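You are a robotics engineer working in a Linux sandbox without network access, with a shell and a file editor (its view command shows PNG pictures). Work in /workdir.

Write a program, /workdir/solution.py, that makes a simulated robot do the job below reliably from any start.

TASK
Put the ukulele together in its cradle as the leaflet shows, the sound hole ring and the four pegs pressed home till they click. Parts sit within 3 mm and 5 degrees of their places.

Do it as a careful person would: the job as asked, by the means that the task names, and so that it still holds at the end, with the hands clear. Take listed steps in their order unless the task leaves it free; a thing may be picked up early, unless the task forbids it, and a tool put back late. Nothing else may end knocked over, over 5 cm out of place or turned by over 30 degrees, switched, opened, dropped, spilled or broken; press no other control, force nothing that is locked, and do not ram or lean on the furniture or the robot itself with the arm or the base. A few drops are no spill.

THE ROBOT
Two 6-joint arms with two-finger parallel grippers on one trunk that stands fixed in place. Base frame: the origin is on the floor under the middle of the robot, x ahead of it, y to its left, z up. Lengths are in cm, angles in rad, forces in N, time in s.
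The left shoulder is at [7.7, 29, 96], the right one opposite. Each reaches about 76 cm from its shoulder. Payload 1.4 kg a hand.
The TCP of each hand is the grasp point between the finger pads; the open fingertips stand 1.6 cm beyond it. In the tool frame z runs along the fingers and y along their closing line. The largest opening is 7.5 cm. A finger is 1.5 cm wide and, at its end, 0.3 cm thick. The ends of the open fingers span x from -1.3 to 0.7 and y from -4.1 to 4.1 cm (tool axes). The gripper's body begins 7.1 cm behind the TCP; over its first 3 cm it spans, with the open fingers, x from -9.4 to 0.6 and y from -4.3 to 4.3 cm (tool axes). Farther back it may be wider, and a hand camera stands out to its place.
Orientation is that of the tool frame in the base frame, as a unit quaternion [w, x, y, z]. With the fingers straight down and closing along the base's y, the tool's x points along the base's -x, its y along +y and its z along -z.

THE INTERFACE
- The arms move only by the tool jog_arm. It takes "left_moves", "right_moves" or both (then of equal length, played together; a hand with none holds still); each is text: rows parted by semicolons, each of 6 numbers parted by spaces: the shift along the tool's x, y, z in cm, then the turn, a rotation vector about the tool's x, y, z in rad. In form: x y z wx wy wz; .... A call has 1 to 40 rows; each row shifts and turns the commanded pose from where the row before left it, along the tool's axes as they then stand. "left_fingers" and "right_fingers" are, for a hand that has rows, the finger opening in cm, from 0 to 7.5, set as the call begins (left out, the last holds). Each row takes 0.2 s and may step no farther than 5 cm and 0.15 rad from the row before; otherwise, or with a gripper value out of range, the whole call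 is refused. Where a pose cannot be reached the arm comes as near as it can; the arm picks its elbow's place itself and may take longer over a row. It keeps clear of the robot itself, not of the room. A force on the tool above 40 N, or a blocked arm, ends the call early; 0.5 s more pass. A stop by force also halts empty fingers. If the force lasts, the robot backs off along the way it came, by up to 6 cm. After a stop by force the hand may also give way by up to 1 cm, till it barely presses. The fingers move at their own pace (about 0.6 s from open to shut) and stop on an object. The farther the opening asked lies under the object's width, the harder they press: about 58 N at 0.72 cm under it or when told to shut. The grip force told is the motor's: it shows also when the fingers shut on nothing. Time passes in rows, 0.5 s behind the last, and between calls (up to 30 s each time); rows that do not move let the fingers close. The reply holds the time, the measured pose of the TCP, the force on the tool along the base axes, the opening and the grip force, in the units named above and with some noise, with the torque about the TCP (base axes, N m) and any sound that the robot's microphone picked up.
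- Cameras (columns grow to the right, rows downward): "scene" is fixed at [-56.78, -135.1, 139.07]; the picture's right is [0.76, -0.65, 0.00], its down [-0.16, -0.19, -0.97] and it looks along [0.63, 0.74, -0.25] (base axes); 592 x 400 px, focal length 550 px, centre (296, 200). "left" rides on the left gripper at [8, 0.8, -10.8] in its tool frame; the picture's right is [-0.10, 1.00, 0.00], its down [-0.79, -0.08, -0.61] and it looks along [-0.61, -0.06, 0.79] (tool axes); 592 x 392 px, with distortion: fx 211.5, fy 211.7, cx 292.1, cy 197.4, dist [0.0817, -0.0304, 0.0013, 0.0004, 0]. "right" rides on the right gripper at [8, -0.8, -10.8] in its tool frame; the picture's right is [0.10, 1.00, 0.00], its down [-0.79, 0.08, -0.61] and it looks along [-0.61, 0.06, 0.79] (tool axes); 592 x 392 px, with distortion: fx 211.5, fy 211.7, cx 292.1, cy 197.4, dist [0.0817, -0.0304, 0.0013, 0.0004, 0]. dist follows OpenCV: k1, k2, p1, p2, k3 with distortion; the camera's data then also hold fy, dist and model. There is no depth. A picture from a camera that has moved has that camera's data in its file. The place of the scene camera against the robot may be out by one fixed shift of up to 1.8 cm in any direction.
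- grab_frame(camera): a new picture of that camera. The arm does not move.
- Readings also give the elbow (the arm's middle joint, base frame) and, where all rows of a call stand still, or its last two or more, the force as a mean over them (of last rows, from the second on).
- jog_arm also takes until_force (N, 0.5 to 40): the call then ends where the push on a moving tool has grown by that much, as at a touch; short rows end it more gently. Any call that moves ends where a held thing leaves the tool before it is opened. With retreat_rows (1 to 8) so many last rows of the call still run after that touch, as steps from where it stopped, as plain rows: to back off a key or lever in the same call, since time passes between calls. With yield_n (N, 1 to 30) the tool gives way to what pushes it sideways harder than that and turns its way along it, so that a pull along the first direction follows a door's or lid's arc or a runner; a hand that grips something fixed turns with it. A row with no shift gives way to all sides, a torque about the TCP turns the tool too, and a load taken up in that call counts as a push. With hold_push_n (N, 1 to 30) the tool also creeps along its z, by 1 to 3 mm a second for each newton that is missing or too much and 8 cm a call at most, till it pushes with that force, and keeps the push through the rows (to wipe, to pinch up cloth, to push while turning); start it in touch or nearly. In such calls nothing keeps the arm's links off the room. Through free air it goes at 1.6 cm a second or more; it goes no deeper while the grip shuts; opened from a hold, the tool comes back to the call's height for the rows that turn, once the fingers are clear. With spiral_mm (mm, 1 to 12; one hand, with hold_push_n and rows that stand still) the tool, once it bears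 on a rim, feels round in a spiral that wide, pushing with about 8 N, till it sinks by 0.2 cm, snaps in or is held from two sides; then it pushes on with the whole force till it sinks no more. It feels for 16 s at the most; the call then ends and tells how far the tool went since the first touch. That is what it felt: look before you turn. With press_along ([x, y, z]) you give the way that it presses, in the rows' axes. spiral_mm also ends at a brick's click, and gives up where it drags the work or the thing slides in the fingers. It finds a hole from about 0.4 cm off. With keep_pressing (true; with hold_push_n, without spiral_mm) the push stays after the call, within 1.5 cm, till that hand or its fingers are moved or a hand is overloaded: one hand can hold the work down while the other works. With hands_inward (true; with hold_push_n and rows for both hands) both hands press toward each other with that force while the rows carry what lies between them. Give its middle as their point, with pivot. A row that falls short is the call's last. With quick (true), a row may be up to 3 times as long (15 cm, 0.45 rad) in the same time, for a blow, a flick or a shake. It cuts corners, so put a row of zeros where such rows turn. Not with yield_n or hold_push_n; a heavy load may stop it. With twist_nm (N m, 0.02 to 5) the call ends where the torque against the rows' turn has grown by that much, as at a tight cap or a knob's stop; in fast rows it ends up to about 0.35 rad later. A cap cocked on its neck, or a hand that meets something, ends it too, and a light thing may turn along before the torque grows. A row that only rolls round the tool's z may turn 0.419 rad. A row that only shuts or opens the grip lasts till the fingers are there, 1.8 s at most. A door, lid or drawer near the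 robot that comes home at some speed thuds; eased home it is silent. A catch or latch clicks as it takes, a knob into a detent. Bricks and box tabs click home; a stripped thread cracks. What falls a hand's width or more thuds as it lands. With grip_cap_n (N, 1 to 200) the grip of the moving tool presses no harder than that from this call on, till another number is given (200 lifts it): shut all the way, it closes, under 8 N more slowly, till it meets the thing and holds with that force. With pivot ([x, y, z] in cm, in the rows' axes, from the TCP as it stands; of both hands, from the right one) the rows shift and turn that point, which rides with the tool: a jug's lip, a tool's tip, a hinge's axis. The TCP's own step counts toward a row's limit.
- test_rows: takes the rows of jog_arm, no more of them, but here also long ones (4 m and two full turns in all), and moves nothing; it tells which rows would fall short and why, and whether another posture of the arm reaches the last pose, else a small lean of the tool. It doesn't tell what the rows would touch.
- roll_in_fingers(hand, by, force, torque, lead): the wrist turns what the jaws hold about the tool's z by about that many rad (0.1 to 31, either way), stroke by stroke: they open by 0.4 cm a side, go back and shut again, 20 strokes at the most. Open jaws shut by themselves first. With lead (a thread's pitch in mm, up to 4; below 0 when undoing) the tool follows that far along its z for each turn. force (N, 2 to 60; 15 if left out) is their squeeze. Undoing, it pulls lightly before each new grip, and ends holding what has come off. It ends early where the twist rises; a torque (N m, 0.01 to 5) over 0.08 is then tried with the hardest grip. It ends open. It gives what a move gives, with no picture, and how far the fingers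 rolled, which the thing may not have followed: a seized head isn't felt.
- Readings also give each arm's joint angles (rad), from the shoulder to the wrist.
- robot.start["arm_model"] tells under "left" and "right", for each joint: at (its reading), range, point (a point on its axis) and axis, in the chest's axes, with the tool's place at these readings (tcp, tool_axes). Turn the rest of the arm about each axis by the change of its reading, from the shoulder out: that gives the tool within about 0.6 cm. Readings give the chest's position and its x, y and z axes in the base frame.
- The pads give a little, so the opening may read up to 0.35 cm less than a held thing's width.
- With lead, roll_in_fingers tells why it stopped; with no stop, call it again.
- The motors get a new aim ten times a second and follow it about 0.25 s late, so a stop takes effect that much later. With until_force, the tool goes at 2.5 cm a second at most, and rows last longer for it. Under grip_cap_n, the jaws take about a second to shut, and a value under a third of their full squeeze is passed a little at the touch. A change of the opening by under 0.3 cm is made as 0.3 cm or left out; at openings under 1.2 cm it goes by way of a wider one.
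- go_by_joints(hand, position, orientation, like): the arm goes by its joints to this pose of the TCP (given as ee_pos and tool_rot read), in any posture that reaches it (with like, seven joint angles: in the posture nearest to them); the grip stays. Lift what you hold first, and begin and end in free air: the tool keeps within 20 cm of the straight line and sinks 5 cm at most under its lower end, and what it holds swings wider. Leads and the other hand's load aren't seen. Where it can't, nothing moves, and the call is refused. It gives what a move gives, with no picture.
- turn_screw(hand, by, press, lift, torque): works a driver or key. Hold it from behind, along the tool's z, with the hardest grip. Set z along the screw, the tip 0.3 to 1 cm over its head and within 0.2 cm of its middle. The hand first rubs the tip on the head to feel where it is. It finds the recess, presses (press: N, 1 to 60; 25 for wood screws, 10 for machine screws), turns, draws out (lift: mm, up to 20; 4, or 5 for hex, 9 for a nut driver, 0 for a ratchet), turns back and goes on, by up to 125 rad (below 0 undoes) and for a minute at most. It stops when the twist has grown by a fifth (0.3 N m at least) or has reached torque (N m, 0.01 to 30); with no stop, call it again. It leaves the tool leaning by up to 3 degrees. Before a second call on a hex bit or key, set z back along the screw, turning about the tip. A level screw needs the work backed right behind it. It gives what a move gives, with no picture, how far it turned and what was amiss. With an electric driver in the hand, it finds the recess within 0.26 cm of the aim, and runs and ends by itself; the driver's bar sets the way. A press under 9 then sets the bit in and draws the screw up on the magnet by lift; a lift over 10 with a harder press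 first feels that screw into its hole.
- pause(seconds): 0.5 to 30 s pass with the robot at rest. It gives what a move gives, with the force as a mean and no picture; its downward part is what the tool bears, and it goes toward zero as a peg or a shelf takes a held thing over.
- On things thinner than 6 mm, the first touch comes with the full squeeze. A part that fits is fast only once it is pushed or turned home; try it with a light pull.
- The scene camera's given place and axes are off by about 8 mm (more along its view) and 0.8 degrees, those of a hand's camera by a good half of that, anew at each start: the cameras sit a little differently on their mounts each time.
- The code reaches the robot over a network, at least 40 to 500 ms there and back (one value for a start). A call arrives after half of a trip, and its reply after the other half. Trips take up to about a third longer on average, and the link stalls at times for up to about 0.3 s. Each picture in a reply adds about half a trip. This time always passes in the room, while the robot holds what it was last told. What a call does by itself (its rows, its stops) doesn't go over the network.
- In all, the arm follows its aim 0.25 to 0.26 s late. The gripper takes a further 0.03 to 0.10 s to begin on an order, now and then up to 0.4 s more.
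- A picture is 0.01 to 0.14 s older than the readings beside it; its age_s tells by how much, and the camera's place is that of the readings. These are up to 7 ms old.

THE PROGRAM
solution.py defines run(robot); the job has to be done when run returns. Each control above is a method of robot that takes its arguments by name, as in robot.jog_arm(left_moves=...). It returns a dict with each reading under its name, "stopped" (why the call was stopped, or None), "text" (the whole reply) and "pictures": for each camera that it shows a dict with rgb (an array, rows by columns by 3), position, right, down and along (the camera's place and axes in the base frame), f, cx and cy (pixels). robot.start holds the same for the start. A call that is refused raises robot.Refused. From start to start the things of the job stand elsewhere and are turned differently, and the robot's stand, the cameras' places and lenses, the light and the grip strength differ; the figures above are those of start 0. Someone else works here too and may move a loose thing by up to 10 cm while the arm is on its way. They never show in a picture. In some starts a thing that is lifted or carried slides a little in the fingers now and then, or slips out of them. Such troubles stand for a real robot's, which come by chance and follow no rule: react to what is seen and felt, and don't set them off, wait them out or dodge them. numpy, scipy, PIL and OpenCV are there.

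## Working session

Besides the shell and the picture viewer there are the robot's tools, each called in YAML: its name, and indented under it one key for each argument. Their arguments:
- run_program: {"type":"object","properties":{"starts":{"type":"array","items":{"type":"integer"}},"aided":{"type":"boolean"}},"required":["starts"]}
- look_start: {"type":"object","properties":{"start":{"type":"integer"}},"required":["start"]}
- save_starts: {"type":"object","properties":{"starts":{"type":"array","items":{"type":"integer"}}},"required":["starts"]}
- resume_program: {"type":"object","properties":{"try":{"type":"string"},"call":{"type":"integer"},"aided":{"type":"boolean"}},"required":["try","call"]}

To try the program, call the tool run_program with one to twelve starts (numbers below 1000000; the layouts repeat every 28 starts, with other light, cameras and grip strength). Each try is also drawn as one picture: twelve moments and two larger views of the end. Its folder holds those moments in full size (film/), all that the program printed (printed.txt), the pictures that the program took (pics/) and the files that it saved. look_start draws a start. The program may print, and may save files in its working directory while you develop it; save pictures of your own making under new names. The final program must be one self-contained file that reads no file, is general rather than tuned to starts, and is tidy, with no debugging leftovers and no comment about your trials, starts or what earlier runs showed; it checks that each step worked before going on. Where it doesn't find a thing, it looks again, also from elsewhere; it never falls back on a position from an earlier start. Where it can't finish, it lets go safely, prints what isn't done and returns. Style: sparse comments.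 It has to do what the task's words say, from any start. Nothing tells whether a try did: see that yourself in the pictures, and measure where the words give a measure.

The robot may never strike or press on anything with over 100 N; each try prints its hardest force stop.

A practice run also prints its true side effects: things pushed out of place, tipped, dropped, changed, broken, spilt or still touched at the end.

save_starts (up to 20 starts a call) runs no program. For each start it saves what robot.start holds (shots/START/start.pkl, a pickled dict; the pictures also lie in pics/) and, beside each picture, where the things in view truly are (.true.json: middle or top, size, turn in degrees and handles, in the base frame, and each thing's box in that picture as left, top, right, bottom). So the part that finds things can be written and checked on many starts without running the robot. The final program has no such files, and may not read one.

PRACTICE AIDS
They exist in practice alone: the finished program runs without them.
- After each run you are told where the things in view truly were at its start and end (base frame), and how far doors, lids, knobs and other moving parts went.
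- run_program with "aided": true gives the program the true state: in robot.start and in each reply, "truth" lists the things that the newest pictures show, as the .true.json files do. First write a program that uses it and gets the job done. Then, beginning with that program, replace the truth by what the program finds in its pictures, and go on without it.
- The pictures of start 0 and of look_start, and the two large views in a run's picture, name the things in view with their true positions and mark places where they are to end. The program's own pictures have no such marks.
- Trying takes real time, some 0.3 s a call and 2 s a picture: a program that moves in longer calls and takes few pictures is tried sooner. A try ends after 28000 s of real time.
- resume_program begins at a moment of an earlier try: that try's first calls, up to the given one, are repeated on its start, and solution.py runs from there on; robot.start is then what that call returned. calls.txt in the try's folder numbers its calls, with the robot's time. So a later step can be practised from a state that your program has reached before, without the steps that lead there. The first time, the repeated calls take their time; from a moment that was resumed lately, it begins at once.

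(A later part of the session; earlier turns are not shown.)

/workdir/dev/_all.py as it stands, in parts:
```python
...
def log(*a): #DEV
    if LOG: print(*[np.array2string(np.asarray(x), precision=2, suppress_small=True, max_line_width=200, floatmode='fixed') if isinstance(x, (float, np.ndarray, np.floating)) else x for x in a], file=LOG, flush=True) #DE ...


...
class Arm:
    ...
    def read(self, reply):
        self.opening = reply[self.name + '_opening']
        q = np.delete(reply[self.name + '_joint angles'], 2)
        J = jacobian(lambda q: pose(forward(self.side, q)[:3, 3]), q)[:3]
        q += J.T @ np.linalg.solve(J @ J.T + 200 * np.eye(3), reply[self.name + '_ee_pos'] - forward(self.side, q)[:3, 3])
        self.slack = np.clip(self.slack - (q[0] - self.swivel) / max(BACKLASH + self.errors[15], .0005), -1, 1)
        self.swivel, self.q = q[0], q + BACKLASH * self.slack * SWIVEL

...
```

```bash
cd /workdir/dev; f(){ sed 's/  */ /g; s/\[ /[/g; s/, /,/g' /workdir/runs/$1/log.txt; }; for s in 3 18 11; do echo == $s; f 039_start$s | awk '/^ROUTE neck/{p=1} /^CHECKPOINT 4/{p=0} p' | grep  "^insert\|^ROUTE\|^TROUBLE\|^RELEASED\|^gripped\|^ held" | sed 's/ T\[[^T]*$//' | cut -c1-150 | head -44 ; done
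```

```text
== 3
ROUTE neck 0.86 left lean/tilt [-45.00 0.00] [0.00 -1.35 0.28] [-16.43 -32.15 2.28] True
gripped neck 4.31 4.26 [-0.02 0.03 -0.02 -0.22 0.02 -0.21]
 held [-0.01 0.01 0.06 -0.18 -0.45 -0.09] [-16.75 -31.70 3.99] [-0.02 1.11] T[31.5,-23.4,78.9] y-95.0 t1
 held [0.01 0.08 0.02 -1.54 0.09 0.23] [0.18 -26.30 9.88] [-0.04 -1.73] T[48.6,-19.5,84.3] y-95.0 t0
 held [0.00 0.02 -0.04 -2.50 0.12 0.28] [-0.04 -26.39 8.88] [-0.20 -2.52] T[48.4,-19.4,82.8] y-96.0 t2
 held [-0.00 -0.09 0.06 3.07 -0.01 -0.40] [-0.17 -26.23 7.10] [0.06 3.12] T[48.4,-19.2,81.6] y-96.0 t4
insert neck 0 False 4.13 [0.01 0.10 -0.00] T[48.4,-19.2,81.6] y-96.0 t4
 held [-0.00 0.01 0.02 -2.07 0.09 -0.04] [-0.25 -26.19 8.55] [-0.37 -2.15] T[48.3,-19.2,82.5] y-96.0 t1
 held [0.00 0.08 -0.01 -2.54 0.26 0.10] [-0.14 -26.27 8.64] [-0.28 -2.94] T[48.4,-19.2,81.9] y-96.0 t4
insert neck 1 False 4.30 [-0.02 0.39 -0.00] T[48.4,-19.2,81.9] y-96.0 t4
 held [0.01 0.04 -0.19 -3.40 0.26 0.10] [-0.01 -26.17 9.21] [0.01 -3.44] T[48.5,-18.9,85.6] y-96.0 t9
 held [-0.00 -0.05 0.02 -1.41 0.12 -0.01] [-0.28 -26.25 8.36] [-0.37 -1.47] T[48.3,-19.3,82.8] y-95.0 t0
insert neck 2 False 4.19 [-0.15 -0.10 -0.00] T[48.3,-19.3,82.8] y-95.0 t0
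 held [0.00 0.04 -0.05 -2.10 0.31 0.03] [-0.14 -26.33 8.79] [-0.18 -2.07] T[48.5,-19.4,82.8] y-95.0 t2
 held [0.00 0.06 0.02 -1.22 -0.09 -0.33] [-0.10 -26.34 8.64] [0.01 -1.72] T[48.4,-19.5,82.8] y-96.0 t1
insert neck 3 False 4.40 [0.05 -0.20 0.00] T[48.4,-19.5,82.8] y-96.0 t1
 held [-0.01 -0.03 0.00 1.05 -0.11 0.12] [-0.06 -26.28 8.27] [0.42 0.91] T[48.4,-19.4,82.7] y-96.0 t3
 held [-0.00 -0.03 0.03 -1.92 -0.01 -0.02] [-0.09 -26.42 7.87] [0.63 -2.05] T[48.4,-19.5,81.8] y-96.0 t2
insert neck 4 False 4.16 [0.11 0.52 -0.00] T[48.4,-19.5,81.8] y-96.0 t2
 held [-0.00 -0.05 -0.02 4.15 -0.04 -0.11] [0.07 -25.62 6.86] [-0.21 4.53] T[48.8,-18.7,86.1] y-95.0 t15
 held [0.02 0.04 0.03 -0.71 0.26 -0.08] [0.10 -26.64 8.22] [-0.33 -1.20] T[48.6,-19.9,82.7] y-95.0 t0
insert neck 5 False 4.12 [0.07 -0.41 0.00] T[48.6,-19.9,82.7] y-95.0 t0
 held [-0.00 0.07 0.02 -1.89 0.04 0.15] [-0.22 -26.23 8.56] [0.02 -1.67] T[48.4,-19.5,82.6] y-96.0 t2
 held [0.00 -0.05 -0.03 -2.25 0.09 -0.42] [-0.18 -26.51 7.64] [0.32 -2.45] T[48.5,-19.7,81.1] y-95.0 t3
insert neck 6 True -0.07 [-0.13 -0.14 0.00] T[48.7,-19.6,78.7] y-95.0 t0
RELEASED neck False T[48.8,-19.6,78.7] y-94.0 t0
== 18
ROUTE neck 0.86 left lean/tilt [-45.00 0.00] [0.00 -1.35 0.28] [-16.43 -32.18 2.31] True
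gripped neck 4.31 4.27 [-0.03 -0.00 0.06 -0.11 -0.06 0.16]
 held [-0.01 -0.01 0.03 0.01 0.10 0.12] [-16.92 -31.61 3.94] [-0.94 1.66] T[29.3,-23.0,78.9] y-96.0 t2
 held [0.01 -0.01 -0.00 0.07 0.23 -0.06] [0.28 -26.23 9.48] [0.19 0.54] T[47.0,-19.8,84.4] y-96.0 t0
 held [0.00 -0.02 0.00 -0.01 0.13 -0.07] [-0.07 -26.22 8.03] [-0.55 0.14] T[46.7,-19.7,82.9] y-97.0 t0
 held [-0.00 -0.05 0.01 0.43 -0.06 0.05] [-0.10 -26.21 7.80] [-0.21 0.45] T[46.7,-19.6,82.7] y-97.0 t1
insert neck 0 False 4.13 [-0.18 0.04 0.00] T[46.7,-19.6,82.7] y-97.0 t1
 held [0.01 0.06 0.00 -0.01 0.07 -0.03] [-0.04 -26.04 8.22] [0.07 0.25] T[46.8,-19.5,83.1] y-97.0 t0
 held [-0.00 0.10 0.03 -1.98 -0.14 0.32] [0.26 -26.18 9.26] [0.25 -2.01] T[46.9,-19.8,83.6] y-97.0 t0
insert neck 1 False 4.96 [0.22 -0.05 0.00] T[46.9,-19.8,83.6] y-97.0 t0
 held [0.00 -0.07 -0.02 2.05 0.05 -0.23] [-0.07 -26.31 7.81] [-0.02 2.03] T[46.7,-19.8,82.7] y-97.0 t2
 held [-0.01 -0.01 0.37 6.05 -0.25 0.22] [-0.29 -26.10 6.45] [0.31 5.57] T[46.4,-19.4,81.1] y-98.0 t7
insert neck 2 False 4.15 [-0.14 0.36 0.00] T[46.4,-19.4,81.1] y-98.0 t7
 held [0.00 0.07 -0.02 -0.03 0.16 0.13] [0.19 -26.05 8.32] [0.07 0.01] T[47.0,-19.6,83.5] y-97.0 t1
 held [-0.00 -0.01 0.05 1.06 -0.07 0.17] [0.11 -26.44 7.87] [0.69 0.35] T[46.8,-19.9,82.9] y-97.0 t1
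insert neck 3 False 4.17 [0.23 -0.21 0.00] T[46.8,-19.9,82.9] y-97.0 t1
 held [-0.00 0.02 0.00 0.07 -0.11 0.15] [-0.03 -26.13 8.46] [-0.06 -0.14] T[46.7,-19.6,83.5] y-97.0 t1
 held [-0.00 -0.05 0.13 3.44 -0.16 0.21] [0.22 -26.13 7.22] [-0.06 2.77] T[46.9,-19.6,82.3] y-97.0 t2
insert neck 4 False 4.16 [0.17 0.17 0.00] T[46.9,-19.6,82.3] y-97.0 t2
 held [-0.00 0.06 -0.02 0.07 -0.09 0.04] [-0.16 -26.20 8.26] [-0.11 0.06] T[46.5,-19.7,83.4] y-98.0 t1
 held [-0.00 -0.04 0.04 0.59 0.11 -0.11] [-0.09 -26.35 7.78] [-0.06 0.30] T[46.6,-19.8,82.9] y-98.0 t1
insert neck 5 False 4.07 [-0.01 -0.12 -0.00] T[46.6,-19.8,82.9] y-98.0 t1
 held [0.00 0.05 -0.02 -0.06 -0.09 0.04] [-0.11 -26.07 8.31] [0.17 0.06] T[46.6,-19.5,83.4] y-97.0 t1
 held [0.00 0.02 0.03 0.59 -0.06 0.16] [0.28 -26.35 7.92] [0.23 0.25] T[46.9,-19.9,83.0] y-97.0 t0
insert neck 6 False 4.20 [0.21 -0.12 0.00] T[46.9,-19.9,83.0] y-97.0 t0
TROUBLE fill the neck does not go in
 held [-0.00 -0.00 0.00 -0.10 0.02 0.07] [-12.82 -13.07 3.51] [-0.19 4.92] T[35.4,-5.1,78.6] y-97.0 t4
ROUTE neck 1.93 left lean/tilt [-45.00 0.00] [0.00 -3.85 0.28] [-12.94 -13.03 1.38] True
gripped neck 4.20 4.17 [-0.10 0.02 -0.05 -0.17 -0.11 -0.10]
 held [0.01 -0.13 -0.05 -0.07 0.86 -0.23] [-13.55 -12.92 3.54] [-3.21 5.18] T[34.9,-4.9,78.4] y-98.0 t6
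 held [0.00 -0.05 -0.01 0.13 0.33 0.05] [-0.46 -25.69 8.82] [-0.81 0.81] T[46.5,-19.1,83.9] y-96.0 t1
 held [-0.00 0.01 0.00 0.16 -0.05 0.03] [0.70 -26.62 9.39] [1.16 -0.49] T[47.4,-20.2,84.3] y-97.0 t1
 held [-0.00 -0.03 0.04 0.71 -0.02 0.02] [0.11 -26.19 7.84] [0.09 0.56] T[46.9,-19.7,82.7] y-97.0 t0
insert neck 0 False 4.20 [0.06 0.06 -0.00] T[46.9,-19.7,82.7] y-97.0 t0
 held [0.00 0.02 0.01 0.08 0.04 -0.00] [0.06 -26.19 8.39] [0.24 0.22] T[46.8,-19.8,83.3] y-97.0 t0
 held [-0.00 0.00 0.09 1.35 -0.05 -0.00] [0.04 -26.30 7.75] [0.52 1.14] T[46.8,-19.9,82.6] y-98.0 t1
insert neck 1 False 4.27 [0.24 -0.01 -0.00] T[46.8,-19.9,82.6] y-98.0 t1
 held [-0.00 0.01 0.01 -0.07 -0.06 0.08] [0.04 -26.19 8.43] [0.43 -0.20] T[46.8,-19.8,83.2] y-97.0 t0
 held [0.00 -0.02 0.05 0.92 0.07 -0.02] [-0.02 -26.33 7.68] [-0.02 0.86] T[46.7,-19.9,82.5] y-97.0 t1
insert neck 2 False 4.12 [0.01 -0.05 -0.00] T[46.7,-19.9,82.5] y-97.0 t1
 held [-0.00 0.01 0.01 0.15 -0.02 0.02] [-0.14 -26.16 8.15] [-0.56 0.49] T[46.6,-19.8,83.0] y-97.0 t1
 held [-0.02 -0.05 0.30 0.18 -0.11 0.05] [-0.13 -26.75 7.89] [0.64 -0.85] T[46.6,-20.0,81.0] y-97.0 t7
insert neck 3 False 4.26 [0.05 0.02 0.00] T[46.6,-20.0,81.0] y-97.0 t7
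 held [0.02 0.05 -0.05 -0.53 0.33 -0.09] [-0.04 -26.17 8.43] [-0.45 -0.28] T[46.6,-19.7,83.4] y-98.0 t1
== 11
ROUTE neck 6.02 right lean/tilt [7.50 0.00] [0.00 -4.19 0.37] [-21.01 -16.11 0.89] [-9.00 -13.96 4.43]
gripped neck 4.20 4.14 [0.14 -0.02 -0.08 0.06 0.22 0.10]
 held [0.02 -0.00 0.45 2.74 -1.16 -0.20] [-21.17 -16.29 2.71] [-1.99 4.91] T[41.7,1.7,78.1] y76.0 t3
TROUBLE bring_near a pose is out of reach of the right arm
 held [-0.02 -0.03 0.06 -0.57 -1.26 0.39] [-11.34 -30.68 3.84] [1.85 3.85] T[51.7,-12.8,79.1] y91.0 t4
gripped board 1.60 1.48 [0.02 0.07 0.02 -0.12 0.02 -0.01]
gripped board 2.09 1.99 [-0.14 0.07 -0.05 -0.07 -0.19 -0.08]
ROUTE neck 5.83 right lean/tilt [-15.00 0.00] [0.00 -1.57 0.40] [-10.84 -31.09 1.29] [-11.00 -12.04 4.43]
gripped neck 4.31 4.24 [-0.02 -0.05 -0.02 0.03 0.17 -0.01]
 held [0.01 -0.01 -0.14 -1.62 -0.56 -0.35] [-11.11 -31.11 3.97] [0.24 3.67] T[36.1,-13.0,78.6] y83.0 t5
 held [-0.03 0.01 0.05 0.29 -0.40 -0.28] [-10.84 1.90 3.27] [0.09 5.98] T[39.9,19.8,77.9] y84.0 t7
ROUTE neck 2.44 left lean/tilt [-7.44 7.00] [-0.05 -1.63 0.10] [-10.95 2.18 1.43] True
gripped neck 4.37 4.27 [0.00 -0.04 0.04 0.01 0.04 -0.35]
 held [0.01 -0.06 -0.25 -1.58 -1.64 -0.48] [-10.95 2.36 4.14] [-0.19 3.56] T[39.9,20.4,78.5] y85.0 t5
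 held [0.00 -0.16 -0.12 2.87 -0.95 0.65] [-0.32 -26.02 7.78] [0.03 4.41] T[47.5,-8.9,82.5] y-96.0 t6
 held [-0.01 -0.02 -0.02 -0.28 -0.39 -0.03] [-0.05 -26.26 8.17] [0.79 0.02] T[47.8,-9.1,82.8] y-97.0 t2
 held [-0.01 -0.00 -0.01 0.18 -0.39 -0.09] [0.01 -26.24 7.67] [0.93 0.69] T[47.9,-9.1,82.3] y-96.0 t2
insert neck 0 False 4.07 [0.09 0.02 0.00] T[47.9,-9.1,82.3] y-96.0 t2
 held [-0.00 0.01 0.01 0.33 -0.09 0.06] [-0.01 -26.31 8.45] [0.04 0.27] T[47.8,-9.2,83.2] y-96.0 t1
 held [-0.00 -0.01 -0.00 -0.37 -0.22 -0.01] [0.09 -26.30 7.94] [0.88 -0.60] T[47.9,-9.2,82.5] y-96.0 t1
insert neck 1 False 3.99 [0.10 -0.09 -0.00] T[47.9,-9.2,82.5] y-96.0 t1
 held [0.00 -0.01 -0.01 0.41 -0.02 0.06] [0.08 -26.12 8.12] [0.07 0.69] T[47.9,-9.0,82.8] y-96.0 t2
 held [-0.00 0.00 0.01 -0.06 -0.16 -0.01] [0.17 -26.39 7.93] [0.66 -0.28] T[48.0,-9.3,82.6] y-96.0 t1
insert neck 2 False 4.08 [0.16 -0.16 -0.00] T[48.0,-9.3,82.6] y-96.0 t1
 held [0.00 0.02 0.02 0.29 0.14 -0.00] [0.02 -26.28 8.47] [-0.07 0.12] T[47.9,-9.2,83.2] y-96.0 t1
 held [-0.00 -0.02 0.02 0.72 -0.11 0.10] [0.09 -26.20 7.64] [0.45 0.80] T[48.0,-9.1,82.3] y-96.0 t2
insert neck 3 False 4.07 [0.14 0.07 0.00] T[48.0,-9.1,82.3] y-96.0 t2
 held [0.00 -0.00 0.01 -0.14 -0.05 0.02] [-0.14 -26.19 7.85] [-0.13 0.10] T[47.7,-9.0,82.4] y-96.0 t2
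 held [-0.01 -0.02 0.02 1.71 -0.01 0.14] [-0.26 -26.03 7.32] [0.00 1.97] T[47.6,-8.8,82.0] y-96.0 t3
insert neck 4 False 4.05 [-0.19 0.29 0.00] T[47.6,-8.8,82.0] y-96.0 t3
 held [0.00 0.00 0.02 0.85 0.06 0.01] [-0.09 -26.11 8.13] [-0.23 1.12] T[47.8,-9.0,83.0] y-96.0 t1
 held [0.00 -0.00 -0.00 -0.07 -0.06 -0.07] [-0.10 -26.06 7.82] [0.27 0.10] T[47.8,-8.9,82.6] y-97.0 t1
insert neck 5 False 4.06 [0.08 0.19 0.00] T[47.8,-8.9,82.6] y-97.0 t1
 held [-0.00 -0.00 0.00 0.50 -0.03 0.04] [-0.16 -26.22 8.00] [-0.10 0.61] T[47.7,-9.1,82.9] y-97.0 t1
 held [-0.00 0.00 0.02 0.66 -0.03 0.10] [0.16 -26.20 8.13] [0.04 0.47] T[48.0,-9.1,83.1] y-96.0 t1
insert neck 6 False 4.47 [0.17 0.07 0.00] T[48.0,-9.1,83.1] y-96.0 t1
TROUBLE fill the neck does not go in
 held [0.00 0.03 0.01 0.18 -0.04 0.12] [-8.67 -28.13 3.66] [0.40 5.17] T[38.9,-10.0,78.6] y-96.0 t5
ROUTE neck 0.42 left lean/tilt [-22.50 0.00] [0.00 -2.51 0.42] [-8.87 -28.22 1.28] True
gripped neck 4.27 4.21 [0.06 0.02 0.10 -0.02 -0.06 0.31]
 held [-0.01 -0.00 0.06 -0.13 0.50 0.06] [-9.63 -27.94 3.15] [-0.87 5.51] T[38.0,-9.8,78.0] y-97.0 t6
 held [0.00 -0.04 -0.02 0.10 0.10 -0.06] [0.14 -26.49 9.55] [-0.11 -0.20] T[47.9,-9.4,84.5] y-96.0 t0
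 held [0.00 -0.00 -0.00 0.02 0.11 -0.02] [0.00 -26.31 8.35] [-0.17 -0.10] T[47.8,-9.2,83.3] y-96.0 t0
 held [0.00 -0.06 -0.03 0.08 0.02 -0.09] [-0.05 -26.39 7.34] [-0.03 0.19] T[47.8,-9.2,82.3] y-96.0 t0
```

```bash
cd /workdir/dev; f(){ sed 's/  */ /g; s/\[ /[/g; s/, /,/g' /workdir/runs/$1/log.txt; }; f 039_start18 | awk '/^gripped neck/{p=1} /^CHECKPOINT 4/{p=0} p' | grep  "^insert\|^ adv\|^ press\|^look\|^ held" | sed 's/ T\[[^T]*$//' | cut -c1-150 | head -64; f 039_start11 | awk '/^ROUTE neck 0.42/{p=1} /^CHECKPOINT 4/{p=0} p' | grep  "^insert\|^ adv\|^ press\|^ held" | sed 's/ T\[[^T]*$//' | cut -c1-150 | head -40
```

```text
look left 0.88 0 [0.08 -0.04 0.08 -0.07 0.14 -0.11] neck 0.74 134
 held [-0.01 -0.01 0.03 0.01 0.10 0.12] [-16.92 -31.61 3.94] [-0.94 1.66] T[29.3,-23.0,78.9] y-96.0 t2
look left 0.85 0 [-0.02 -0.01 -0.00 -0.08 -0.16 -0.16] body 0.94 143 neck 0.76 137
 held [0.01 -0.01 -0.00 0.07 0.23 -0.06] [0.28 -26.23 9.48] [0.19 0.54] T[47.0,-19.8,84.4] y-96.0 t0
look left 0.79 0 [0.02 -0.03 0.12 -0.06 -0.15 0.12] body 0.85 151 neck 0.72 125
 held [0.00 -0.02 0.00 -0.01 0.13 -0.07] [-0.07 -26.22 8.03] [-0.55 0.14] T[46.7,-19.7,82.9] y-97.0 t0
 adv 0.95 0 [-0.04 0.01 0.00] [-0.02 -11.23 5.95] [0.05 0.01 -0.16] T[46.8,-19.7,83.2] y-97.0 t0
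 adv 0.94 0.25 [-0.07 0.06 -0.00] [-0.05 -11.17 5.94] [0.15 0.14 -0.00] T[46.7,-19.6,83.2] y-97.0 t0
 adv 0.57 0.50 [-0.03 -0.00 0.00] [-0.01 -11.24 5.57] [-0.10 -0.10 -0.01] T[46.8,-19.7,82.9] y-97.0 t0
 adv 0.43 0.25 [0.03 -0.01 -0.00] [0.05 -11.24 5.43] [-0.10 -0.03 -0.05] T[46.9,-19.7,82.7] y-97.0 t0
 adv 0.41 0.25 [-0.01 0.02 -0.00] [0.01 -11.21 5.41] [-0.06 -0.00 0.03] T[46.9,-19.7,82.7] y-97.0 t0
 adv 0.38 0.50 [-0.03 0.01 0.00] [-0.00 -11.23 5.38] [-0.05 -0.07 0.05] T[46.8,-19.7,82.7] y-97.0 t0
look left 0.80 0 [-0.01 -0.02 -0.02 0.00 -0.08 0.01] body 0.85 151 neck 0.66 123
 held [-0.00 -0.05 0.01 0.43 -0.06 0.05] [-0.10 -26.21 7.80] [-0.21 0.45] T[46.7,-19.6,82.7] y-97.0 t1
insert neck 0 False 4.13 [-0.18 0.04 0.00] T[46.7,-19.6,82.7] y-97.0 t1
look left 0.81 0 [0.01 0.03 -0.06 -0.11 0.11 -0.02] body 0.84 148 neck 0.69 126
 held [0.01 0.06 0.00 -0.01 0.07 -0.03] [-0.04 -26.04 8.22] [0.07 0.25] T[46.8,-19.5,83.1] y-97.0 t0
 adv 1.07 0 [0.02 0.03 -0.00] [0.07 -11.26 6.07] [0.06 0.05 -0.01] T[46.8,-19.8,83.3] y-97.0 t0
 adv 1.06 0.25 [0.04 0.03 -0.00] [0.09 -11.26 6.06] [-0.00 0.03 0.04] T[46.8,-19.8,83.3] y-97.0 t0
 adv 1.01 0.50 [0.09 -0.00 -0.00] [0.14 -11.30 6.01] [-0.13 -0.09 0.18] T[46.9,-19.8,83.3] y-97.0 t0
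look left 0.80 0 [0.03 -0.00 -0.04 0.11 0.11 -0.17] body 0.84 151 neck 0.73 132
 held [-0.00 0.10 0.03 -1.98 -0.14 0.32] [0.26 -26.18 9.26] [0.25 -2.01] T[46.9,-19.8,83.6] y-97.0 t0
insert neck 1 False 4.96 [0.22 -0.05 0.00] T[46.9,-19.8,83.6] y-97.0 t0
look left 0.76 0 [-0.01 -0.01 0.08 -0.02 -0.07 0.14] body 0.79 149 neck 0.74 131
 held [0.00 -0.07 -0.02 2.05 0.05 -0.23] [-0.07 -26.31 7.81] [-0.02 2.03] T[46.7,-19.8,82.7] y-97.0 t2
 adv 0.88 0 [-0.04 0.01 0.00] [-0.07 -11.20 5.88] [0.17 -0.09 0.22] T[46.6,-19.7,83.1] y-97.0 t0
 adv 0.74 0.25 [-0.06 0.07 0.00] [-0.09 -11.14 5.74] [0.01 0.07 -0.03] T[46.7,-19.5,82.4] y-97.0 t4
 adv 0.53 0.25 [-0.13 0.09 0.00] [-0.16 -11.12 5.53] [0.13 0.16 -0.39] T[46.7,-19.4,82.2] y-97.0 t4
 adv 0.38 0.25 [-0.01 0.08 0.00] [-0.05 -11.13 5.38] [0.16 0.16 0.21] T[46.7,-19.4,82.0] y-97.0 t4
 adv 0.32 0.25 [0.09 0.03 -0.00] [0.06 -11.18 5.32] [-0.01 0.04 0.39] T[46.8,-19.5,82.0] y-97.0 t4
 adv 0.20 0.50 [0.14 -0.02 -0.00] [0.11 -11.23 5.20] [-0.09 -0.02 0.51] T[46.8,-19.6,81.9] y-97.0 t4
 adv 0.19 0.20 [0.13 -0.02 -0.00] [0.10 -11.23 5.19] [-0.08 -0.01 0.50] T[46.8,-19.6,81.9] y-97.0 t4
 adv 0.09 0.38 [0.08 -0.13 -0.00] [0.04 -11.34 5.09] [0.04 -0.38 0.59] T[46.8,-19.6,81.5] y-97.0 t5
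 adv 0.05 0.53 [0.07 -0.17 -0.00] [0.04 -11.38 5.05] [0.09 -0.51 0.62] T[46.7,-19.6,81.4] y-98.0 t5
 adv -0.05 0.15 [0.09 -0.19 -0.00] [0.06 -11.40 4.95] [0.02 -0.57 0.58] T[46.7,-19.6,81.1] y-97.0 t6
look left 0.85 0 [-0.04 -0.05 -0.01 -0.02 -0.06 -0.08] body 0.91 154 neck 0.66 90
 held [-0.01 -0.01 0.37 6.05 -0.25 0.22] [-0.29 -26.10 6.45] [0.31 5.57] T[46.4,-19.4,81.1] y-98.0 t7
insert neck 2 False 4.15 [-0.14 0.36 0.00] T[46.4,-19.4,81.1] y-98.0 t7
look left 0.77 0 [0.03 0.09 -0.01 -0.07 0.11 -0.11] body 0.81 179 neck 0.78 83
 held [0.00 0.07 -0.02 -0.03 0.16 0.13] [0.19 -26.05 8.32] [0.07 0.01] T[47.0,-19.6,83.5] y-97.0 t1
 adv 0.90 0 [-0.02 -0.02 -0.00] [0.01 -11.16 5.90] [0.10 0.03 0.08] T[46.8,-19.6,83.6] y-97.0 t1
 adv 0.66 0.25 [0.16 -0.13 0.00] [0.19 -11.26 5.66] [-0.17 -0.19 0.24] T[47.0,-19.8,83.3] y-97.0 t1
 adv 0.55 0.25 [0.11 -0.09 0.00] [0.14 -11.23 5.55] [-0.11 -0.14 0.26] T[46.9,-19.7,83.2] y-97.0 t1
 adv 0.53 0.50 [0.12 -0.10 0.00] [0.15 -11.24 5.53] [-0.12 -0.15 0.28] T[46.9,-19.7,83.2] y-97.0 t1
 adv 0.43 0.25 [0.12 -0.20 0.00] [0.15 -11.34 5.43] [-0.05 -0.50 0.55] T[46.8,-19.8,82.8] y-97.0 t0
 adv 0.41 0.50 [0.12 -0.15 0.00] [0.15 -11.28 5.41] [-0.12 -0.47 0.43] T[46.9,-19.8,82.8] y-97.0 t0
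look left 0.76 0 [-0.04 0.01 -0.04 0.05 0.00 -0.01] body 0.80 171 neck 0.75 81
 held [-0.00 -0.01 0.05 1.06 -0.07 0.17] [0.11 -26.44 7.87] [0.69 0.35] T[46.8,-19.9,82.9] y-97.0 t1
insert neck 3 False 4.17 [0.23 -0.21 0.00] T[46.8,-19.9,82.9] y-97.0 t1
look left 0.78 0 [-0.01 -0.03 0.05 -0.04 0.03 0.06] body 0.79 183 neck 0.78 84
 held [-0.00 0.02 0.00 0.07 -0.11 0.15] [-0.03 -26.13 8.46] [-0.06 -0.14] T[46.7,-19.6,83.5] y-97.0 t1
 adv 0.98 0 [0.05 0.01 0.00] [0.08 -11.06 5.98] [-0.01 0.04 0.14] T[46.8,-19.5,83.4] y-97.0 t0
 adv 0.91 0.25 [0.14 -0.05 0.00] [0.18 -11.12 5.92] [-0.14 -0.12 0.37] T[46.9,-19.6,83.4] y-97.0 t1
 adv 0.49 0.50 [0.03 -0.09 0.00] [0.06 -11.16 5.49] [-0.26 -0.37 -0.04] T[46.8,-19.6,82.8] y-97.0 t0
 adv 0.48 0.25 [0.05 -0.03 0.00] [0.09 -11.10 5.49] [0.20 -0.03 0.14] T[46.7,-19.5,82.7] y-98.0 t0
 adv 0.41 0.50 [0.07 -0.09 0.00] [0.10 -11.15 5.41] [-0.11 -0.26 -0.11] T[46.9,-19.6,82.4] y-97.0 t2
look left 0.78 0 [-0.01 0.02 -0.05 0.13 -0.07 -0.02] body 0.81 212 neck 0.59 77
 held [-0.00 -0.05 0.13 3.44 -0.16 0.21] [0.22 -26.13 7.22] [-0.06 2.77] T[46.9,-19.6,82.3] y-97.0 t2
insert neck 4 False 4.16 [0.17 0.17 0.00] T[46.9,-19.6,82.3] y-97.0 t2
look left 0.75 0 [0.03 0.02 -0.00 0.01 0.08 -0.04] body 0.75 188 neck 0.77 76
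 held [-0.00 0.06 -0.02 0.07 -0.09 0.04] [-0.16 -26.20 8.26] [-0.11 0.06] T[46.5,-19.7,83.4] y-98.0 t1
 adv 0.85 0 [-0.03 0.06 0.00] [-0.00 -11.28 5.85] [-0.13 0.01 -0.10] T[46.6,-19.8,83.3] y-97.0 t1
 adv 0.49 0.25 [0.02 0.05 0.00] [0.04 -11.28 5.48] [0.03 0.01 0.38] T[46.6,-19.8,83.0] y-98.0 t1
 adv 0.43 0.25 [-0.03 0.02 -0.00] [-0.00 -11.31 5.42] [0.08 -0.04 -0.04] T[46.6,-19.8,82.9] y-98.0 t1
 adv 1.66 0 [-0.00 0.03 -0.01] [-8.89 -16.53 4.91] [0.03 0.09 0.18]
 adv 1.41 0.45 [0.05 -0.01 0.01] [-8.84 -16.65 4.68] [-0.11 -0.18 -0.39]
 adv 0.88 0.45 [0.03 -0.09 0.03] [-8.86 -16.89 4.20] [-0.14 -0.13 0.05]
 adv 0.31 0.45 [-0.18 0.14 -0.05] [-9.05 -16.83 3.58] [0.41 0.29 -0.15]
 adv -0.20 0.31 [-0.28 0.19 -0.06] [-9.15 -16.94 3.08] [0.73 0.48 -0.17]
 held [-0.01 -0.00 0.06 -0.13 0.50 0.06] [-9.63 -27.94 3.15] [-0.87 5.51] T[38.0,-9.8,78.0] y-97.0 t6
 held [0.00 -0.04 -0.02 0.10 0.10 -0.06] [0.14 -26.49 9.55] [-0.11 -0.20] T[47.9,-9.4,84.5] y-96.0 t0
 held [0.00 -0.00 -0.00 0.02 0.11 -0.02] [0.00 -26.31 8.35] [-0.17 -0.10] T[47.8,-9.2,83.3] y-96.0 t0
 adv 0.81 0 [-0.10 0.02 -0.00] [-0.15 -11.26 5.81] [0.23 -0.01 -0.06] T[47.7,-9.2,83.1] y-96.0 t0
 adv 0.76 0.25 [0.04 -0.08 -0.00] [-0.01 -11.36 5.76] [-0.17 -0.07 -0.06] T[47.8,-9.3,83.1] y-96.0 t1
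 adv 0.51 0.50 [0.08 -0.08 -0.00] [0.04 -11.36 5.51] [0.06 0.02 0.20] T[47.8,-9.3,82.8] y-97.0 t1
 adv 0.02 0.25 [-0.02 -0.05 -0.00] [-0.07 -11.32 5.02] [0.10 0.05 0.05] T[47.7,-9.2,82.2] y-96.0 t0
 held [0.00 -0.06 -0.03 0.08 0.02 -0.09] [-0.05 -26.39 7.34] [-0.03 0.19] T[47.8,-9.2,82.3] y-96.0 t0
 press l 0.67 3.45 [0.01 -0.11 -0.00] [0.18 -0.01 -0.15] T[47.8,-9.2,82.2] y-96.0 t1
 press l 0.81 3.11 [0.05 -0.16 -0.00] [0.23 0.30 -0.38] T[47.8,-9.3,81.8] y-97.0 t0
 press l 1.02 2.79 [0.02 -0.17 -0.00] [0.22 0.26 -0.41] T[47.8,-9.3,81.5] y-97.0 t0
 press l 0.58 2.22 [0.03 -0.16 -0.00] [0.33 0.29 -0.31] T[47.8,-9.3,80.9] y-96.0 t0
 press l 0.96 1.97 [0.02 -0.16 -0.00] [0.38 0.44 -0.30] T[47.8,-9.3,80.6] y-96.0 t0
 press l 0.74 1.48 [0.00 -0.17 -0.00] [0.31 0.33 -0.21] T[47.8,-9.3,80.2] y-96.0 t0
 press l 1.47 1.36 [0.02 -0.18 -0.00] [0.31 0.32 -0.21] T[47.8,-9.3,80.0] y-96.0 t0
 press l 1.29 0.89 [-0.01 -0.19 -0.00] [0.24 0.19 -0.24] T[47.8,-9.3,79.5] y-96.0 t1
 press l 1.55 0.59 [-0.02 -0.19 -0.00] [0.25 0.21 -0.24] T[47.8,-9.3,79.2] y-96.0 t1
 press l 1.87 0.32 [-0.02 -0.19 -0.00] [0.21 0.11 -0.25] T[47.8,-9.2,78.9] y-96.0 t1
 press l 2.02 -0.03 [-0.06 -0.18 -0.00] [0.31 0.36 -0.14] T[47.8,-9.3,78.7] y-96.0 t0
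 press l 2.75 -0.15 [-0.05 -0.19 -0.00] [0.27 0.29 -0.13] T[47.8,-9.3,78.6] y-96.0 t0
 press l 3.68 -0.20 [-0.01 -0.27 -0.00] [-0.01 0.20 -0.11] T[47.9,-9.3,78.6] y-96.0 t0
 press l 4.69 -0.21 [0.03 -0.29 -0.00] [0.06 0.39 0.00] T[48.0,-9.3,78.7] y-96.0 t0
insert neck 0 True -0.21 [0.02 -0.29 -0.00] T[48.0,-9.3,78.7] y-96.0 t0
```

```bash
cd /workdir/runs; for d in 03[0-9]_start*; do [ -f $d/log.txt ] || continue; echo -n "$d: "; sed 's/  */ /g; s/\[ /[/g; s/, /,/g' $d/log.txt | grep "^ROUTE neck.*True\|^insert neck" | awk '/^ROUTE/{printf " | %s %s %s y%s: ",$4,$6,$7,$9} /^insert/{printf "%s",substr($4,1,1)}'; echo; done
```

```text
030_start1: 
031_start1: 
032_start1: 
033_start1: 
034_start0:  | left [-37.50 0.00] y-1.38: -
034_start1:  | left [-37.50 0.00] y-1.38: -
034_start12:  | right [22.50 0.00] y-1.72: 343344-
034_start14: 
035_start1:  | left [-37.50 0.00] y-1.38: 3-
035_start12:  | right [7.50 0.00] y-2.69: -
035_start13:  | left [-15.00 0.00] y-1.57: -
035_start14:  | left [-22.50 0.00] y-1.51: 4-
036_start1:  | left [-37.50 0.00] y-1.38: 3-
036_start12:  | right [7.50 0.00] y-2.69: -
036_start13:  | left [-7.50 0.00] y-1.63: 33334-
036_start14:  | left [-22.50 0.00] y-1.51: -
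037_start11:  | left [-30.00 0.00] y-2.43: T
037_start2:  | left [-37.50 0.00] y-1.38: T
037_start3:  | left [-45.00 0.00] y-1.35: T
037_start5:  | left [-22.50 0.00] y-1.51: FT
039_start11:  | left [-7.44 7.00] y-1.63: FFFFFFF | left [-22.50 0.00] y-2.51: T
039_start18:  | left [-45.00 0.00] y-1.35: FFFFFFF | left [-45.00 0.00] y-3.85: FFFFFFF | left [-29.75 7.00] y-2.43:  | left [-37.17 7.00] y-5.38: T
039_start3:  | left [-45.00 0.00] y-1.35: FFFFFFT
039_start5:  | left [-15.00 0.00] y-1.57: T
```

```bash
cd /workdir/dev; sed -n '/^def body_shape/,/^def neck_shape/p' src/b_shapes.py; grep -c . ../runs/039_start18/log.txt; sed 's/  */ /g' ../runs/039_start18/log.txt | awk '/^gripped neck/{p=1} p' | grep "snap\|^insert" | head -12
```

```text
def body_shape():
    side = rounded(np.array([
        (.5, v(11.84)), (2, v(11.74)), (3.6, v(11.41)), (5, v(10.77)), (v(6.34), 9.8), (v(7.35), 8.4), (v(7.82), 6.8),
        (v(7.98), 5.2), (v(7.63), 3.5), (v(7.05), 1.8), (v(6.25), 0), (v(5.39), -1.4), (v(5.1), -2.7), (v(5.49), -4.2),
        (v(5.79), -6), (v(6.13), -7.8), (v(5.81), -9.2), (v(5.2), -10.4), (4.1, v(-11.36)), (2.8, v(-11.9)), (2, -12)]))
    s = Shape().prism(mirrored(side), 0, TOP - NECK_DEPTH, WOOD)
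    s.prism(mirrored(np.r_[side, [(v(0.79), -12), (v(1.19), v(-10.41))]]), TOP - NECK_DEPTH, TOP, WOOD)
    s.mark(level(circle(v(2.12), 0, SOUND_HOLE_Y, 24), TOP), Z, DARK)
    return s.pin(BRIDGE_PIN[0], BRIDGE_PIN[1], TOP).pin(-BRIDGE_PIN[0], BRIDGE_PIN[1], TOP).done()


def cradle_shape():
    s, height, radius = Shape(), v(2.12), v(0.73)
    for x, y in ((v(6.21), v(-2.2)), (v(5.64), v(-11.33)), (v(6.91), v(10.54))):
        s.prism(circle(radius, x, y), 0, height, MAPLE).prism(circle(radius, -x, y), 0, height, MAPLE)
    return s.done()


def crutch_shape(x, y0, y1, outer, inner, seat, top):
    outline = mirrored([(outer, 0), (outer, top), (inner, top), (inner, seat)]) + (x, 0)
    return Shape().loft([level(outline, y)[:, [0, 2, 1]] for y in (y0, y1)], MAPLE).done()


def peg_rests_shape():
    s, fork = Shape(), mirrored([(v(0.78), 0), (v(0.8), v(1.72)), (v(0.42), v(1.73)), (.3, 1.3)])
    y0, y1, half, y2, y3, top = v(-45.2), v(-46.04), v(0.38), v(-49.93), v(-51.31), v(1.25)
    for x in PEG_RESTS:
        s.loft([level(fork + (x, 0), y)[:, [0, 2, 1]] for y in (y0, y1)], MAPLE)
        s.box(x - half, x + half, y3, y2, 0, top, MAPLE)
    return s.done()


def holder_shape(x, length):
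    return Shape().box(x - length, x + length, 19.7, 21.3, 0, v(1.06), MAPLE).done()


def rails_shape():
    return Shape().box(-19.8, -16.2, 19, 20, 0, .8, MAPLE).box(-19.8, -16.2, 4, 5, 0, .8, MAPLE).done()


def neck_shape():
1175
 snap 23
 snap 24
 snap 25
 snap 26
insert neck 0 False 4.13 [-0.18 0.04 0.00] T[46.7, -19.6, 82.7] y-97.0 t1 T[46.7, -19.6, 82.7] y-97.0 t1
 snap 27
 snap 28
insert neck 1 False 4.96 [ 0.22 -0.05 0.00] T[46.9, -19.8, 83.6] y-97.0 t0 T[46.9, -19.8, 83.6] y-97.0 t0
 snap 29
 snap 30
insert neck 2 False 4.15 [-0.14 0.36 0.00] T[46.4, -19.4, 81.1] y-98.0 t7 T[46.4, -19.4, 81.1] y-98.0 t7
 snap 31
```

```bash
cd /workdir/runs; cat > /tmp/n.py <<'E'
import re,glob,numpy as np
for d in sorted(glob.glob('03[4-9]_start*')):
    try: L=open(d+'/log.txt').read().split('\n')
    except: continue
    cur=[];on=False;out=[]
    for l in L:
        if l.startswith('gripped'): on=l.startswith('gripped neck'); cur=[]
        if on and l.startswith('  adv'):
            b=re.findall(r'\[([^\]]*)\]',l); 
            try: cur.append((float(l.split()[1]),np.array(b[0].split(),float),np.array(b[1].split(),float)))
            except: pass
        if l.startswith('insert neck'):
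            c=[c for c in cur if c[0]<.65]
            ok='True' in l or (len(l.split())>3 and l.split()[3][0]=='-')
            if c: out.append('%s(%.2f,%.2f>%.2f)'%('OK' if ok else '',c[0][1][0],c[0][1][1],cur[-1][0]))
            cur=[]
    print(d,' '.join(out))
E
python /tmp/n.py
```

```text
034_start0 OK(0.02,-0.00>-0.10)
034_start1 OK(-0.09,-0.10>-0.03)
034_start12 (-0.11,-0.05>0.15) (0.04,-0.04>0.21) (-0.17,-0.10>0.21) (-0.08,0.00>0.14) (-0.10,0.10>0.11) (-0.32,-0.02>0.42) OK(-0.12,-0.17>0.10)
034_start14 
035_start1 (-0.16,0.07>0.01) OK(0.09,-0.03>-0.10)
035_start12 OK(-0.08,0.01>-0.81)
035_start13 OK(-0.08,-0.08>-0.25)
035_start14 (0.11,-0.06>0.02) OK(0.05,-0.12>0.04)
036_start1 (0.11,-0.09>0.02) OK(-0.04,-0.05>-0.29)
036_start12 OK(-0.04,-0.00>-0.41)
036_start13 (0.08,-0.04>0.32) (-0.09,0.04>0.29) (-0.01,-0.07>0.32) (-0.09,-0.00>0.39) (-0.00,0.07>0.33) OK(-0.27,0.09>-0.04)
036_start14 OK(-0.05,-0.08>0.04)
037_start11 OK(0.01,0.05>-0.03)
037_start2 OK(0.01,0.05>0.02)
037_start3 OK(0.00,-0.01>-0.41)
037_start5 (0.23,-0.18>0.42) OK(0.05,-0.11>0.30)
039_start11 (-0.09,0.03>0.48) (0.02,-0.04>0.42) (0.17,-0.08>0.48) (0.14,0.01>0.44) (0.02,0.02>0.42) (-0.02,0.14>0.43) (-0.03,-0.04>0.46) OK(0.08,-0.08>0.02)
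039_start18 (-0.03,-0.00>0.38) (-0.13,0.09>-0.05) (0.11,-0.09>0.41) (0.03,-0.09>0.41) (0.02,0.05>0.41) (0.00,-0.05>0.55) (-0.15,0.11>0.54) (0.14,-0.18>0.49) (0.06,-0.07>0.46) (0.01,-0.01>0.01) (-0.06,0.02>0.02) (0.06,-0.00>0.29) (0.03,0.00>0.41) OK(0.04,-0.06>-0.31)
039_start3 (0.01,-0.02>0.48) (0.11,-0.08>0.51) (-0.02,-0.02>0.57) (-0.00,-0.10>0.51) (0.02,0.01>-0.05) (0.08,-0.12>0.33) OK(0.05,-0.06>0.02)
039_start5 OK(-0.13,0.03>-0.14)
```

```bash
cd /workdir/dev; f(){ sed 's/  */ /g; s/\[ /[/g; s/, /,/g' /workdir/runs/$1/log.txt; }; f 039_start5 | awk '/^CHECKPOINT 11/{p=1} p' | grep  "^insert\|^wobble\|^ press\|^ROUTE\|^SQUEEZE\|^ squeeze\|^PEG\|^gripped\|^ held" | sed 's/T\[[^T]*y-9[0-9].0 t90 //' | cut -c1-150 | head -84
```

```text
ROUTE peg 0.42 right lean/tilt [-22.50 0.00] [-5.89 0.00 1.32] [1.66 -47.96 1.65] True
gripped peg 1.90 1.76 [-0.01 -0.13 0.01 0.59 0.26 0.37]
 held [-0.08 -0.13 0.11 -0.01 -0.49 -1.01] [1.45 -48.10 4.38] [-0.17 0.78] T[50.6,-4.6,78.7] y-94.0 t0
 held [-0.01 0.02 0.01 0.04 -0.24 0.07] [7.95 -34.93 4.27] [1.14 0.49] T[50.6,-4.6,78.7] y-94.0 t0
 held [-0.00 0.01 0.01 0.03 -0.18 0.06] [8.11 -34.97 4.84] [0.61 0.12] T[57.5,-14.0,79.8] y86.0 t91 T[50.6,-4.6,78.7] y-94.0 t0
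 held [-0.01 0.01 0.01 -0.02 -0.07 0.11] [4.19 -35.08 4.69] [1.59 -0.51] T[50.1,-4.6,78.7] y-96.0 t0
insert peg 0 0 2.95 [0.00 0.01 0.03] [-2.95 -0.14 -0.03 2.46] T[50.1,-4.6,78.7] y-96.0 t0
wobble 0 -0.15 2.09 [-0.00 0.03 -0.05] T[49.6,-4.6,78.7] y-97.0 t0
 press r 0.75 2.16 [0.00 -0.03 0.05] [0.42 -1.29 -0.59] T[49.6,-4.6,78.7] y-97.0 t0
 press r 1.29 2.08 [-0.00 -0.01 -0.01] [0.44 -1.09 -0.39] T[49.6,-4.6,78.7] y-97.0 t0
 press r 1.92 2.06 [0.00 0.04 0.01] [0.58 -1.06 -0.46] T[49.6,-4.6,78.7] y-97.0 t0
 press r 2.40 1.93 [0.00 0.03 0.00] [0.53 -0.78 -0.40] T[49.6,-4.6,78.7] y-97.0 t0
 press r 3.04 1.92 [0.00 0.06 0.06] [0.52 -0.89 -0.42] T[49.6,-4.6,78.7] y-97.0 t0
ROUTE peg 1.52 right lean/tilt [-22.50 0.00] [-5.89 0.00 1.32] [3.56 -35.31 4.72] True
gripped peg 1.90 1.76 [-0.15 0.02 -0.11 -0.12 -0.16 -0.07]
wobble 0 -0.15 2.21 [0.01 0.19 0.12] T[52.9,-13.9,79.9] y83.0 t88 T[49.5,-4.5,78.8] y-97.0 t1
 press r 0.80 2.34 [-0.00 -0.08 0.02] [0.29 -1.56 0.03] T[52.9,-13.9,79.9] y83.0 t87 T[49.5,-4.5,78.8] y-96.0 t1
 press r 1.33 2.26 [-0.00 -0.04 -0.00] [0.46 -1.33 0.13] T[52.9,-13.9,80.0] y83.0 t87 T[49.5,-4.5,78.8] y-97.0 t1
 press r 1.93 2.23 [-0.00 -0.05 -0.04] [0.56 -1.52 0.13] T[52.9,-13.9,79.9] y83.0 t87 T[49.5,-4.5,78.8] y-97.0 t1
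 press r 2.54 2.21 [-0.00 -0.02 -0.01] [0.57 -1.49 0.05] T[52.9,-13.9,80.0] y83.0 t87 T[49.5,-4.5,78.8] y-97.0 t1
SQUEEZE 0.74 right (1,np.float64(-30.0),0) 6.53
 squeeze 7.18 1 [-0.28 -0.12 0.13 0.25 -0.49 -0.90] T[47.4,-11.2,79.6] y-96.0 t89 T[49.7,-4.6,78.6] y-96.0 t1
 squeeze 7.18 2 [-0.15 0.09 0.01 0.29 -0.12 -0.55] T[49.6,-4.6,78.7] y-96.0 t0
 squeeze 7.18 3 [-0.25 -0.03 -0.12 0.52 -0.17 -0.98] T[49.7,-4.5,78.8] y-96.0 t1
 squeeze 7.18 4 [-0.26 0.00 -0.17 0.40 -0.11 -1.01] T[49.7,-4.5,78.8] y-96.0 t1
PEG False T[49.7,-4.5,78.8] y-96.0 t1
ROUTE peg 2.72 right lean/tilt [-22.50 0.00] [-5.89 0.00 1.32] [3.98 -35.40 4.50] True
gripped peg 1.90 1.78 [0.08 0.03 -0.09 -0.13 0.28 -0.35]
wobble 0 -0.15 2.12 [0.00 0.08 0.08] T[49.5,-4.6,78.7] y-97.0 t0
 press r 0.98 2.37 [-0.00 -0.03 0.08] [0.36 -1.94 -0.53] T[49.5,-4.6,78.7] y-97.0 t0
 press r 1.50 2.27 [0.00 0.02 0.06] [0.42 -1.54 -0.43] T[52.8,-13.9,79.8] y83.0 t89 T[49.5,-4.6,78.8] y-97.0 t0
 press r 2.08 2.23 [0.00 0.05 0.08] [0.35 -1.33 -0.36] T[52.8,-13.9,79.8] y83.0 t89 T[49.5,-4.5,78.8] y-97.0 t0
 press r 2.65 2.16 [0.00 0.05 0.05] [0.39 -1.15 -0.33] T[52.7,-13.9,79.8] y84.0 t89 T[49.5,-4.5,78.8] y-97.0 t0
ROUTE peg 3.92 right lean/tilt [-22.50 0.00] [-5.89 0.00 1.32] [3.65 -35.30 4.81] True
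gripped peg 1.90 1.78 [0.12 -0.07 -0.01 0.26 0.38 -0.02]
wobble 0 -0.15 2.33 [0.00 0.08 0.28] T[52.9,-13.9,79.9] y83.0 t88 T[49.5,-4.5,78.8] y-97.0 t0
wobble 0 0.10 1.97 [0.00 0.02 0.52] T[52.5,-13.9,80.1] y83.0 t89 T[49.3,-4.5,78.9] y-97.0 t1
 press r 0.98 2.23 [0.00 0.01 -0.05] [0.33 -1.22 -0.61] T[52.6,-13.9,80.1] y83.0 t87 T[49.4,-4.5,78.9] y-97.0 t1
 press r 1.50 2.12 [0.00 0.03 -0.05] [0.21 -0.64 -0.41] T[52.6,-13.9,80.1] y83.0 t88 T[49.4,-4.5,78.9] y-97.0 t1
 press r 2.11 2.10 [0.00 0.06 -0.04] [0.18 -0.54 -0.37] T[52.6,-13.9,80.1] y83.0 t88 T[49.4,-4.5,78.9] y-97.0 t1
 press r 2.70 2.05 [0.00 0.09 -0.07] [0.38 -0.63 -0.43] T[52.6,-13.9,80.1] y83.0 t88 T[49.4,-4.5,78.9] y-97.0 t1
SQUEEZE 0.43 right (1,np.float64(-15.0),0) 6.39
 squeeze 7.18 1 [0.06 0.15 0.44 -0.31 -0.20 -0.44] T[49.6,-4.5,78.7] y-96.0 t0
 squeeze 7.18 2 [0.00 0.21 0.09 -0.29 -0.15 -0.50] T[49.6,-4.5,79.0] y-96.0 t1
 squeeze 7.18 3 [0.05 0.28 0.17 -0.27 -0.18 -0.33] T[49.6,-4.6,78.9] y-96.0 t1
 squeeze 7.18 4 [0.03 0.20 0.18 -0.25 -0.19 -0.75] T[49.7,-4.6,78.9] y-96.0 t1
PEG False T[49.7,-4.6,78.9] y-96.0 t1
ROUTE peg 4.99 right lean/tilt [-15.00 0.00] [-5.99 0.00 1.30] [3.95 -35.52 4.70] True
gripped peg 1.90 1.78 [-0.02 0.02 -0.08 0.12 0.16 -0.00]
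wobble 0 -0.15 2.31 [0.00 0.10 0.13] T[49.5,-4.6,78.7] y-97.0 t0
wobble 0 0.10 2.13 [0.00 0.09 0.27] T[49.5,-4.6,78.8] y-97.0 t0
 press r 0.93 2.36 [-0.00 -0.02 -0.03] [-0.18 -1.46 -0.63] T[49.5,-4.6,78.8] y-97.0 t0
 press r 1.36 2.20 [0.00 -0.03 -0.12] [-0.19 -0.80 -0.26] T[49.5,-4.6,78.8] y-97.0 t0
 press r 2.01 2.21 [0.00 0.04 0.01] [-0.08 -0.86 -0.26] T[49.5,-4.6,78.8] y-97.0 t0
 press r 2.51 2.11 [0.00 0.05 -0.07] [0.01 -0.74 -0.35] T[49.5,-4.6,78.8] y-97.0 t0
ROUTE peg 6.17 right lean/tilt [-22.50 0.00] [-5.89 0.00 1.32] [3.72 -35.29 4.65] True
gripped peg 1.90 1.78 [-0.10 0.14 -0.05 -0.38 -0.23 -0.14]
wobble 0 -0.15 2.65 [0.00 0.15 0.18] T[52.9,-13.9,79.7] y84.0 t88 T[49.5,-4.6,78.7] y-97.0 t0
wobble 0 0.10 2.54 [0.00 0.19 0.32] T[52.9,-13.9,79.8] y84.0 t88 T[49.5,-4.6,78.7] y-97.0 t0
wobble 0.15 -0.05 2.28 [0.01 0.20 0.35] T[49.5,-4.6,78.8] y-97.0 t0
 held [-0.05 0.02 0.08 0.00 0.03 0.20] [3.32 -35.19 5.08] [-0.48 0.59] T[52.7,-13.9,79.9] y84.0 t88 T[49.5,-4.6,78.8] y-97.0 t1
wobble -0.15 -0.05 2.57 [0.00 -0.02 0.17] T[52.7,-13.9,79.9] y84.0 t88 T[49.4,-4.6,78.8] y-97.0 t1
wobble 0 -0.25 2.54 [0.00 0.04 0.00] T[52.7,-13.9,79.9] y84.0 t88 T[49.4,-4.6,78.8] y-97.0 t0
wobble 0 0 2.48 [0.00 0.07 0.09] T[52.7,-13.9,79.9] y84.0 t88 T[49.4,-4.6,78.8] y-97.0 t1
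 held [-0.00 -0.01 0.01 -0.03 0.17 -0.05] [3.41 -35.20 5.28] [-0.61 0.59] T[52.8,-13.9,80.1] y83.0 t88 T[49.5,-4.6,78.9] y-96.0 t1
wobble 0 -0.15 2.51 [0.00 0.08 0.04] T[49.4,-4.6,78.8] y-97.0 t1
wobble 0 0.10 2.14 [0.01 0.09 0.29] T[52.5,-13.9,80.2] y84.0 t88 T[49.3,-4.6,79.0] y-97.0 t1
 press r 0.92 2.34 [0.00 0.02 0.02] [0.41 -1.62 -0.33] T[52.5,-13.9,80.2] y83.0 t88 T[49.3,-4.6,79.0] y-97.0 t1
 press r 1.42 2.23 [0.00 0.02 -0.02] [0.44 -1.27 -0.15] T[52.4,-13.9,80.3] y83.0 t88 T[49.2,-4.5,79.0] y-97.0 t1
 press r 2.05 2.22 [0.00 0.05 -0.02] [0.49 -1.18 -0.23] T[52.4,-13.9,80.3] y83.0 t88 T[49.2,-4.5,79.0] y-97.0 t1
 press r 2.68 2.21 [0.00 0.04 -0.04] [0.56 -1.31 -0.23] T[52.4,-13.9,80.3] y83.0 t88 T[49.2,-4.5,79.0] y-97.0 t1
ROUTE peg 5.95 right lean/tilt [-15.00 0.00] [-2.79 0.00 1.31] [3.22 -35.24 5.27] [-11.00 -28.65 0.51]
gripped peg 0.65 0.50 [-0.08 0.04 0.29 -0.11 -0.35 0.13]
 held [0.04 0.01 -0.04 0.00 -0.07 0.13] [3.52 -35.59 6.38] [6.12 -3.84] T[49.6,-4.5,79.9] y-96.0 t3
ROUTE peg 0.47 right lean/tilt [-22.50 0.00] [-5.89 0.00 1.32] [5.76 -48.02 1.66] True
gripped peg 1.90 1.76 [-0.06 0.07 -0.10 -0.01 0.02 0.57]
 held [0.06 0.10 -0.10 0.09 -0.03 0.85] [5.62 -47.94 3.87] [-0.04 0.10] T[49.6,-4.5,78.7] y-96.0 t0
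 held [0.00 -0.01 -0.02 0.03 -0.13 -0.01] [7.63 -35.59 5.17] [-1.03 0.08] T[57.1,-14.5,79.8] y84.0 t89 T[49.6,-4.5,78.7] y-96.0 t0
 held [0.00 -0.03 0.00 -0.04 -0.16 -0.10] [6.93 -35.28 5.02] [0.33 -0.56] T[56.4,-14.1,79.8] y84.0 t94 T[49.5,-4.5,78.7] y-96.0 t1
 held [-0.04 -0.05 0.06 0.05 -0.10 -0.46] [4.99 -35.63 4.92] [0.50 0.35] T[54.5,-14.3,79.8] y83.0 t99 T[49.5,-4.5,78.7] y-96.0 t0
insert peg 0 0 4.27 [-0.00 -0.25 0.93] [-4.24 0.26 0.45 7.56] T[54.5,-14.3,79.8] y83.0 t99 T[49.5,-4.5,78.7] y-96.0 t0
 held [-0.03 0.01 0.04 0.01 -0.35 0.07] [6.52 -35.61 4.63] [0.77 0.26] T[47.2,-11.1,79.6] y-96.0 t89 T[49.5,-4.5,78.7] y-96.0 t1
 held [0.01 -0.05 0.00 -0.01 -0.20 -0.41] [5.11 -35.26 4.91] [0.87 -0.35] T[54.6,-13.9,79.8] y83.0 t95 T[49.5,-4.5,78.7] y-96.0 t0
insert peg 0 0.18 4.36 [0.01 0.21 0.33] [-4.36 -0.18 0.33 0.64] T[54.6,-13.9,79.8] y83.0 t95 T[49.5,-4.5,78.7] y-96.0 t0
```

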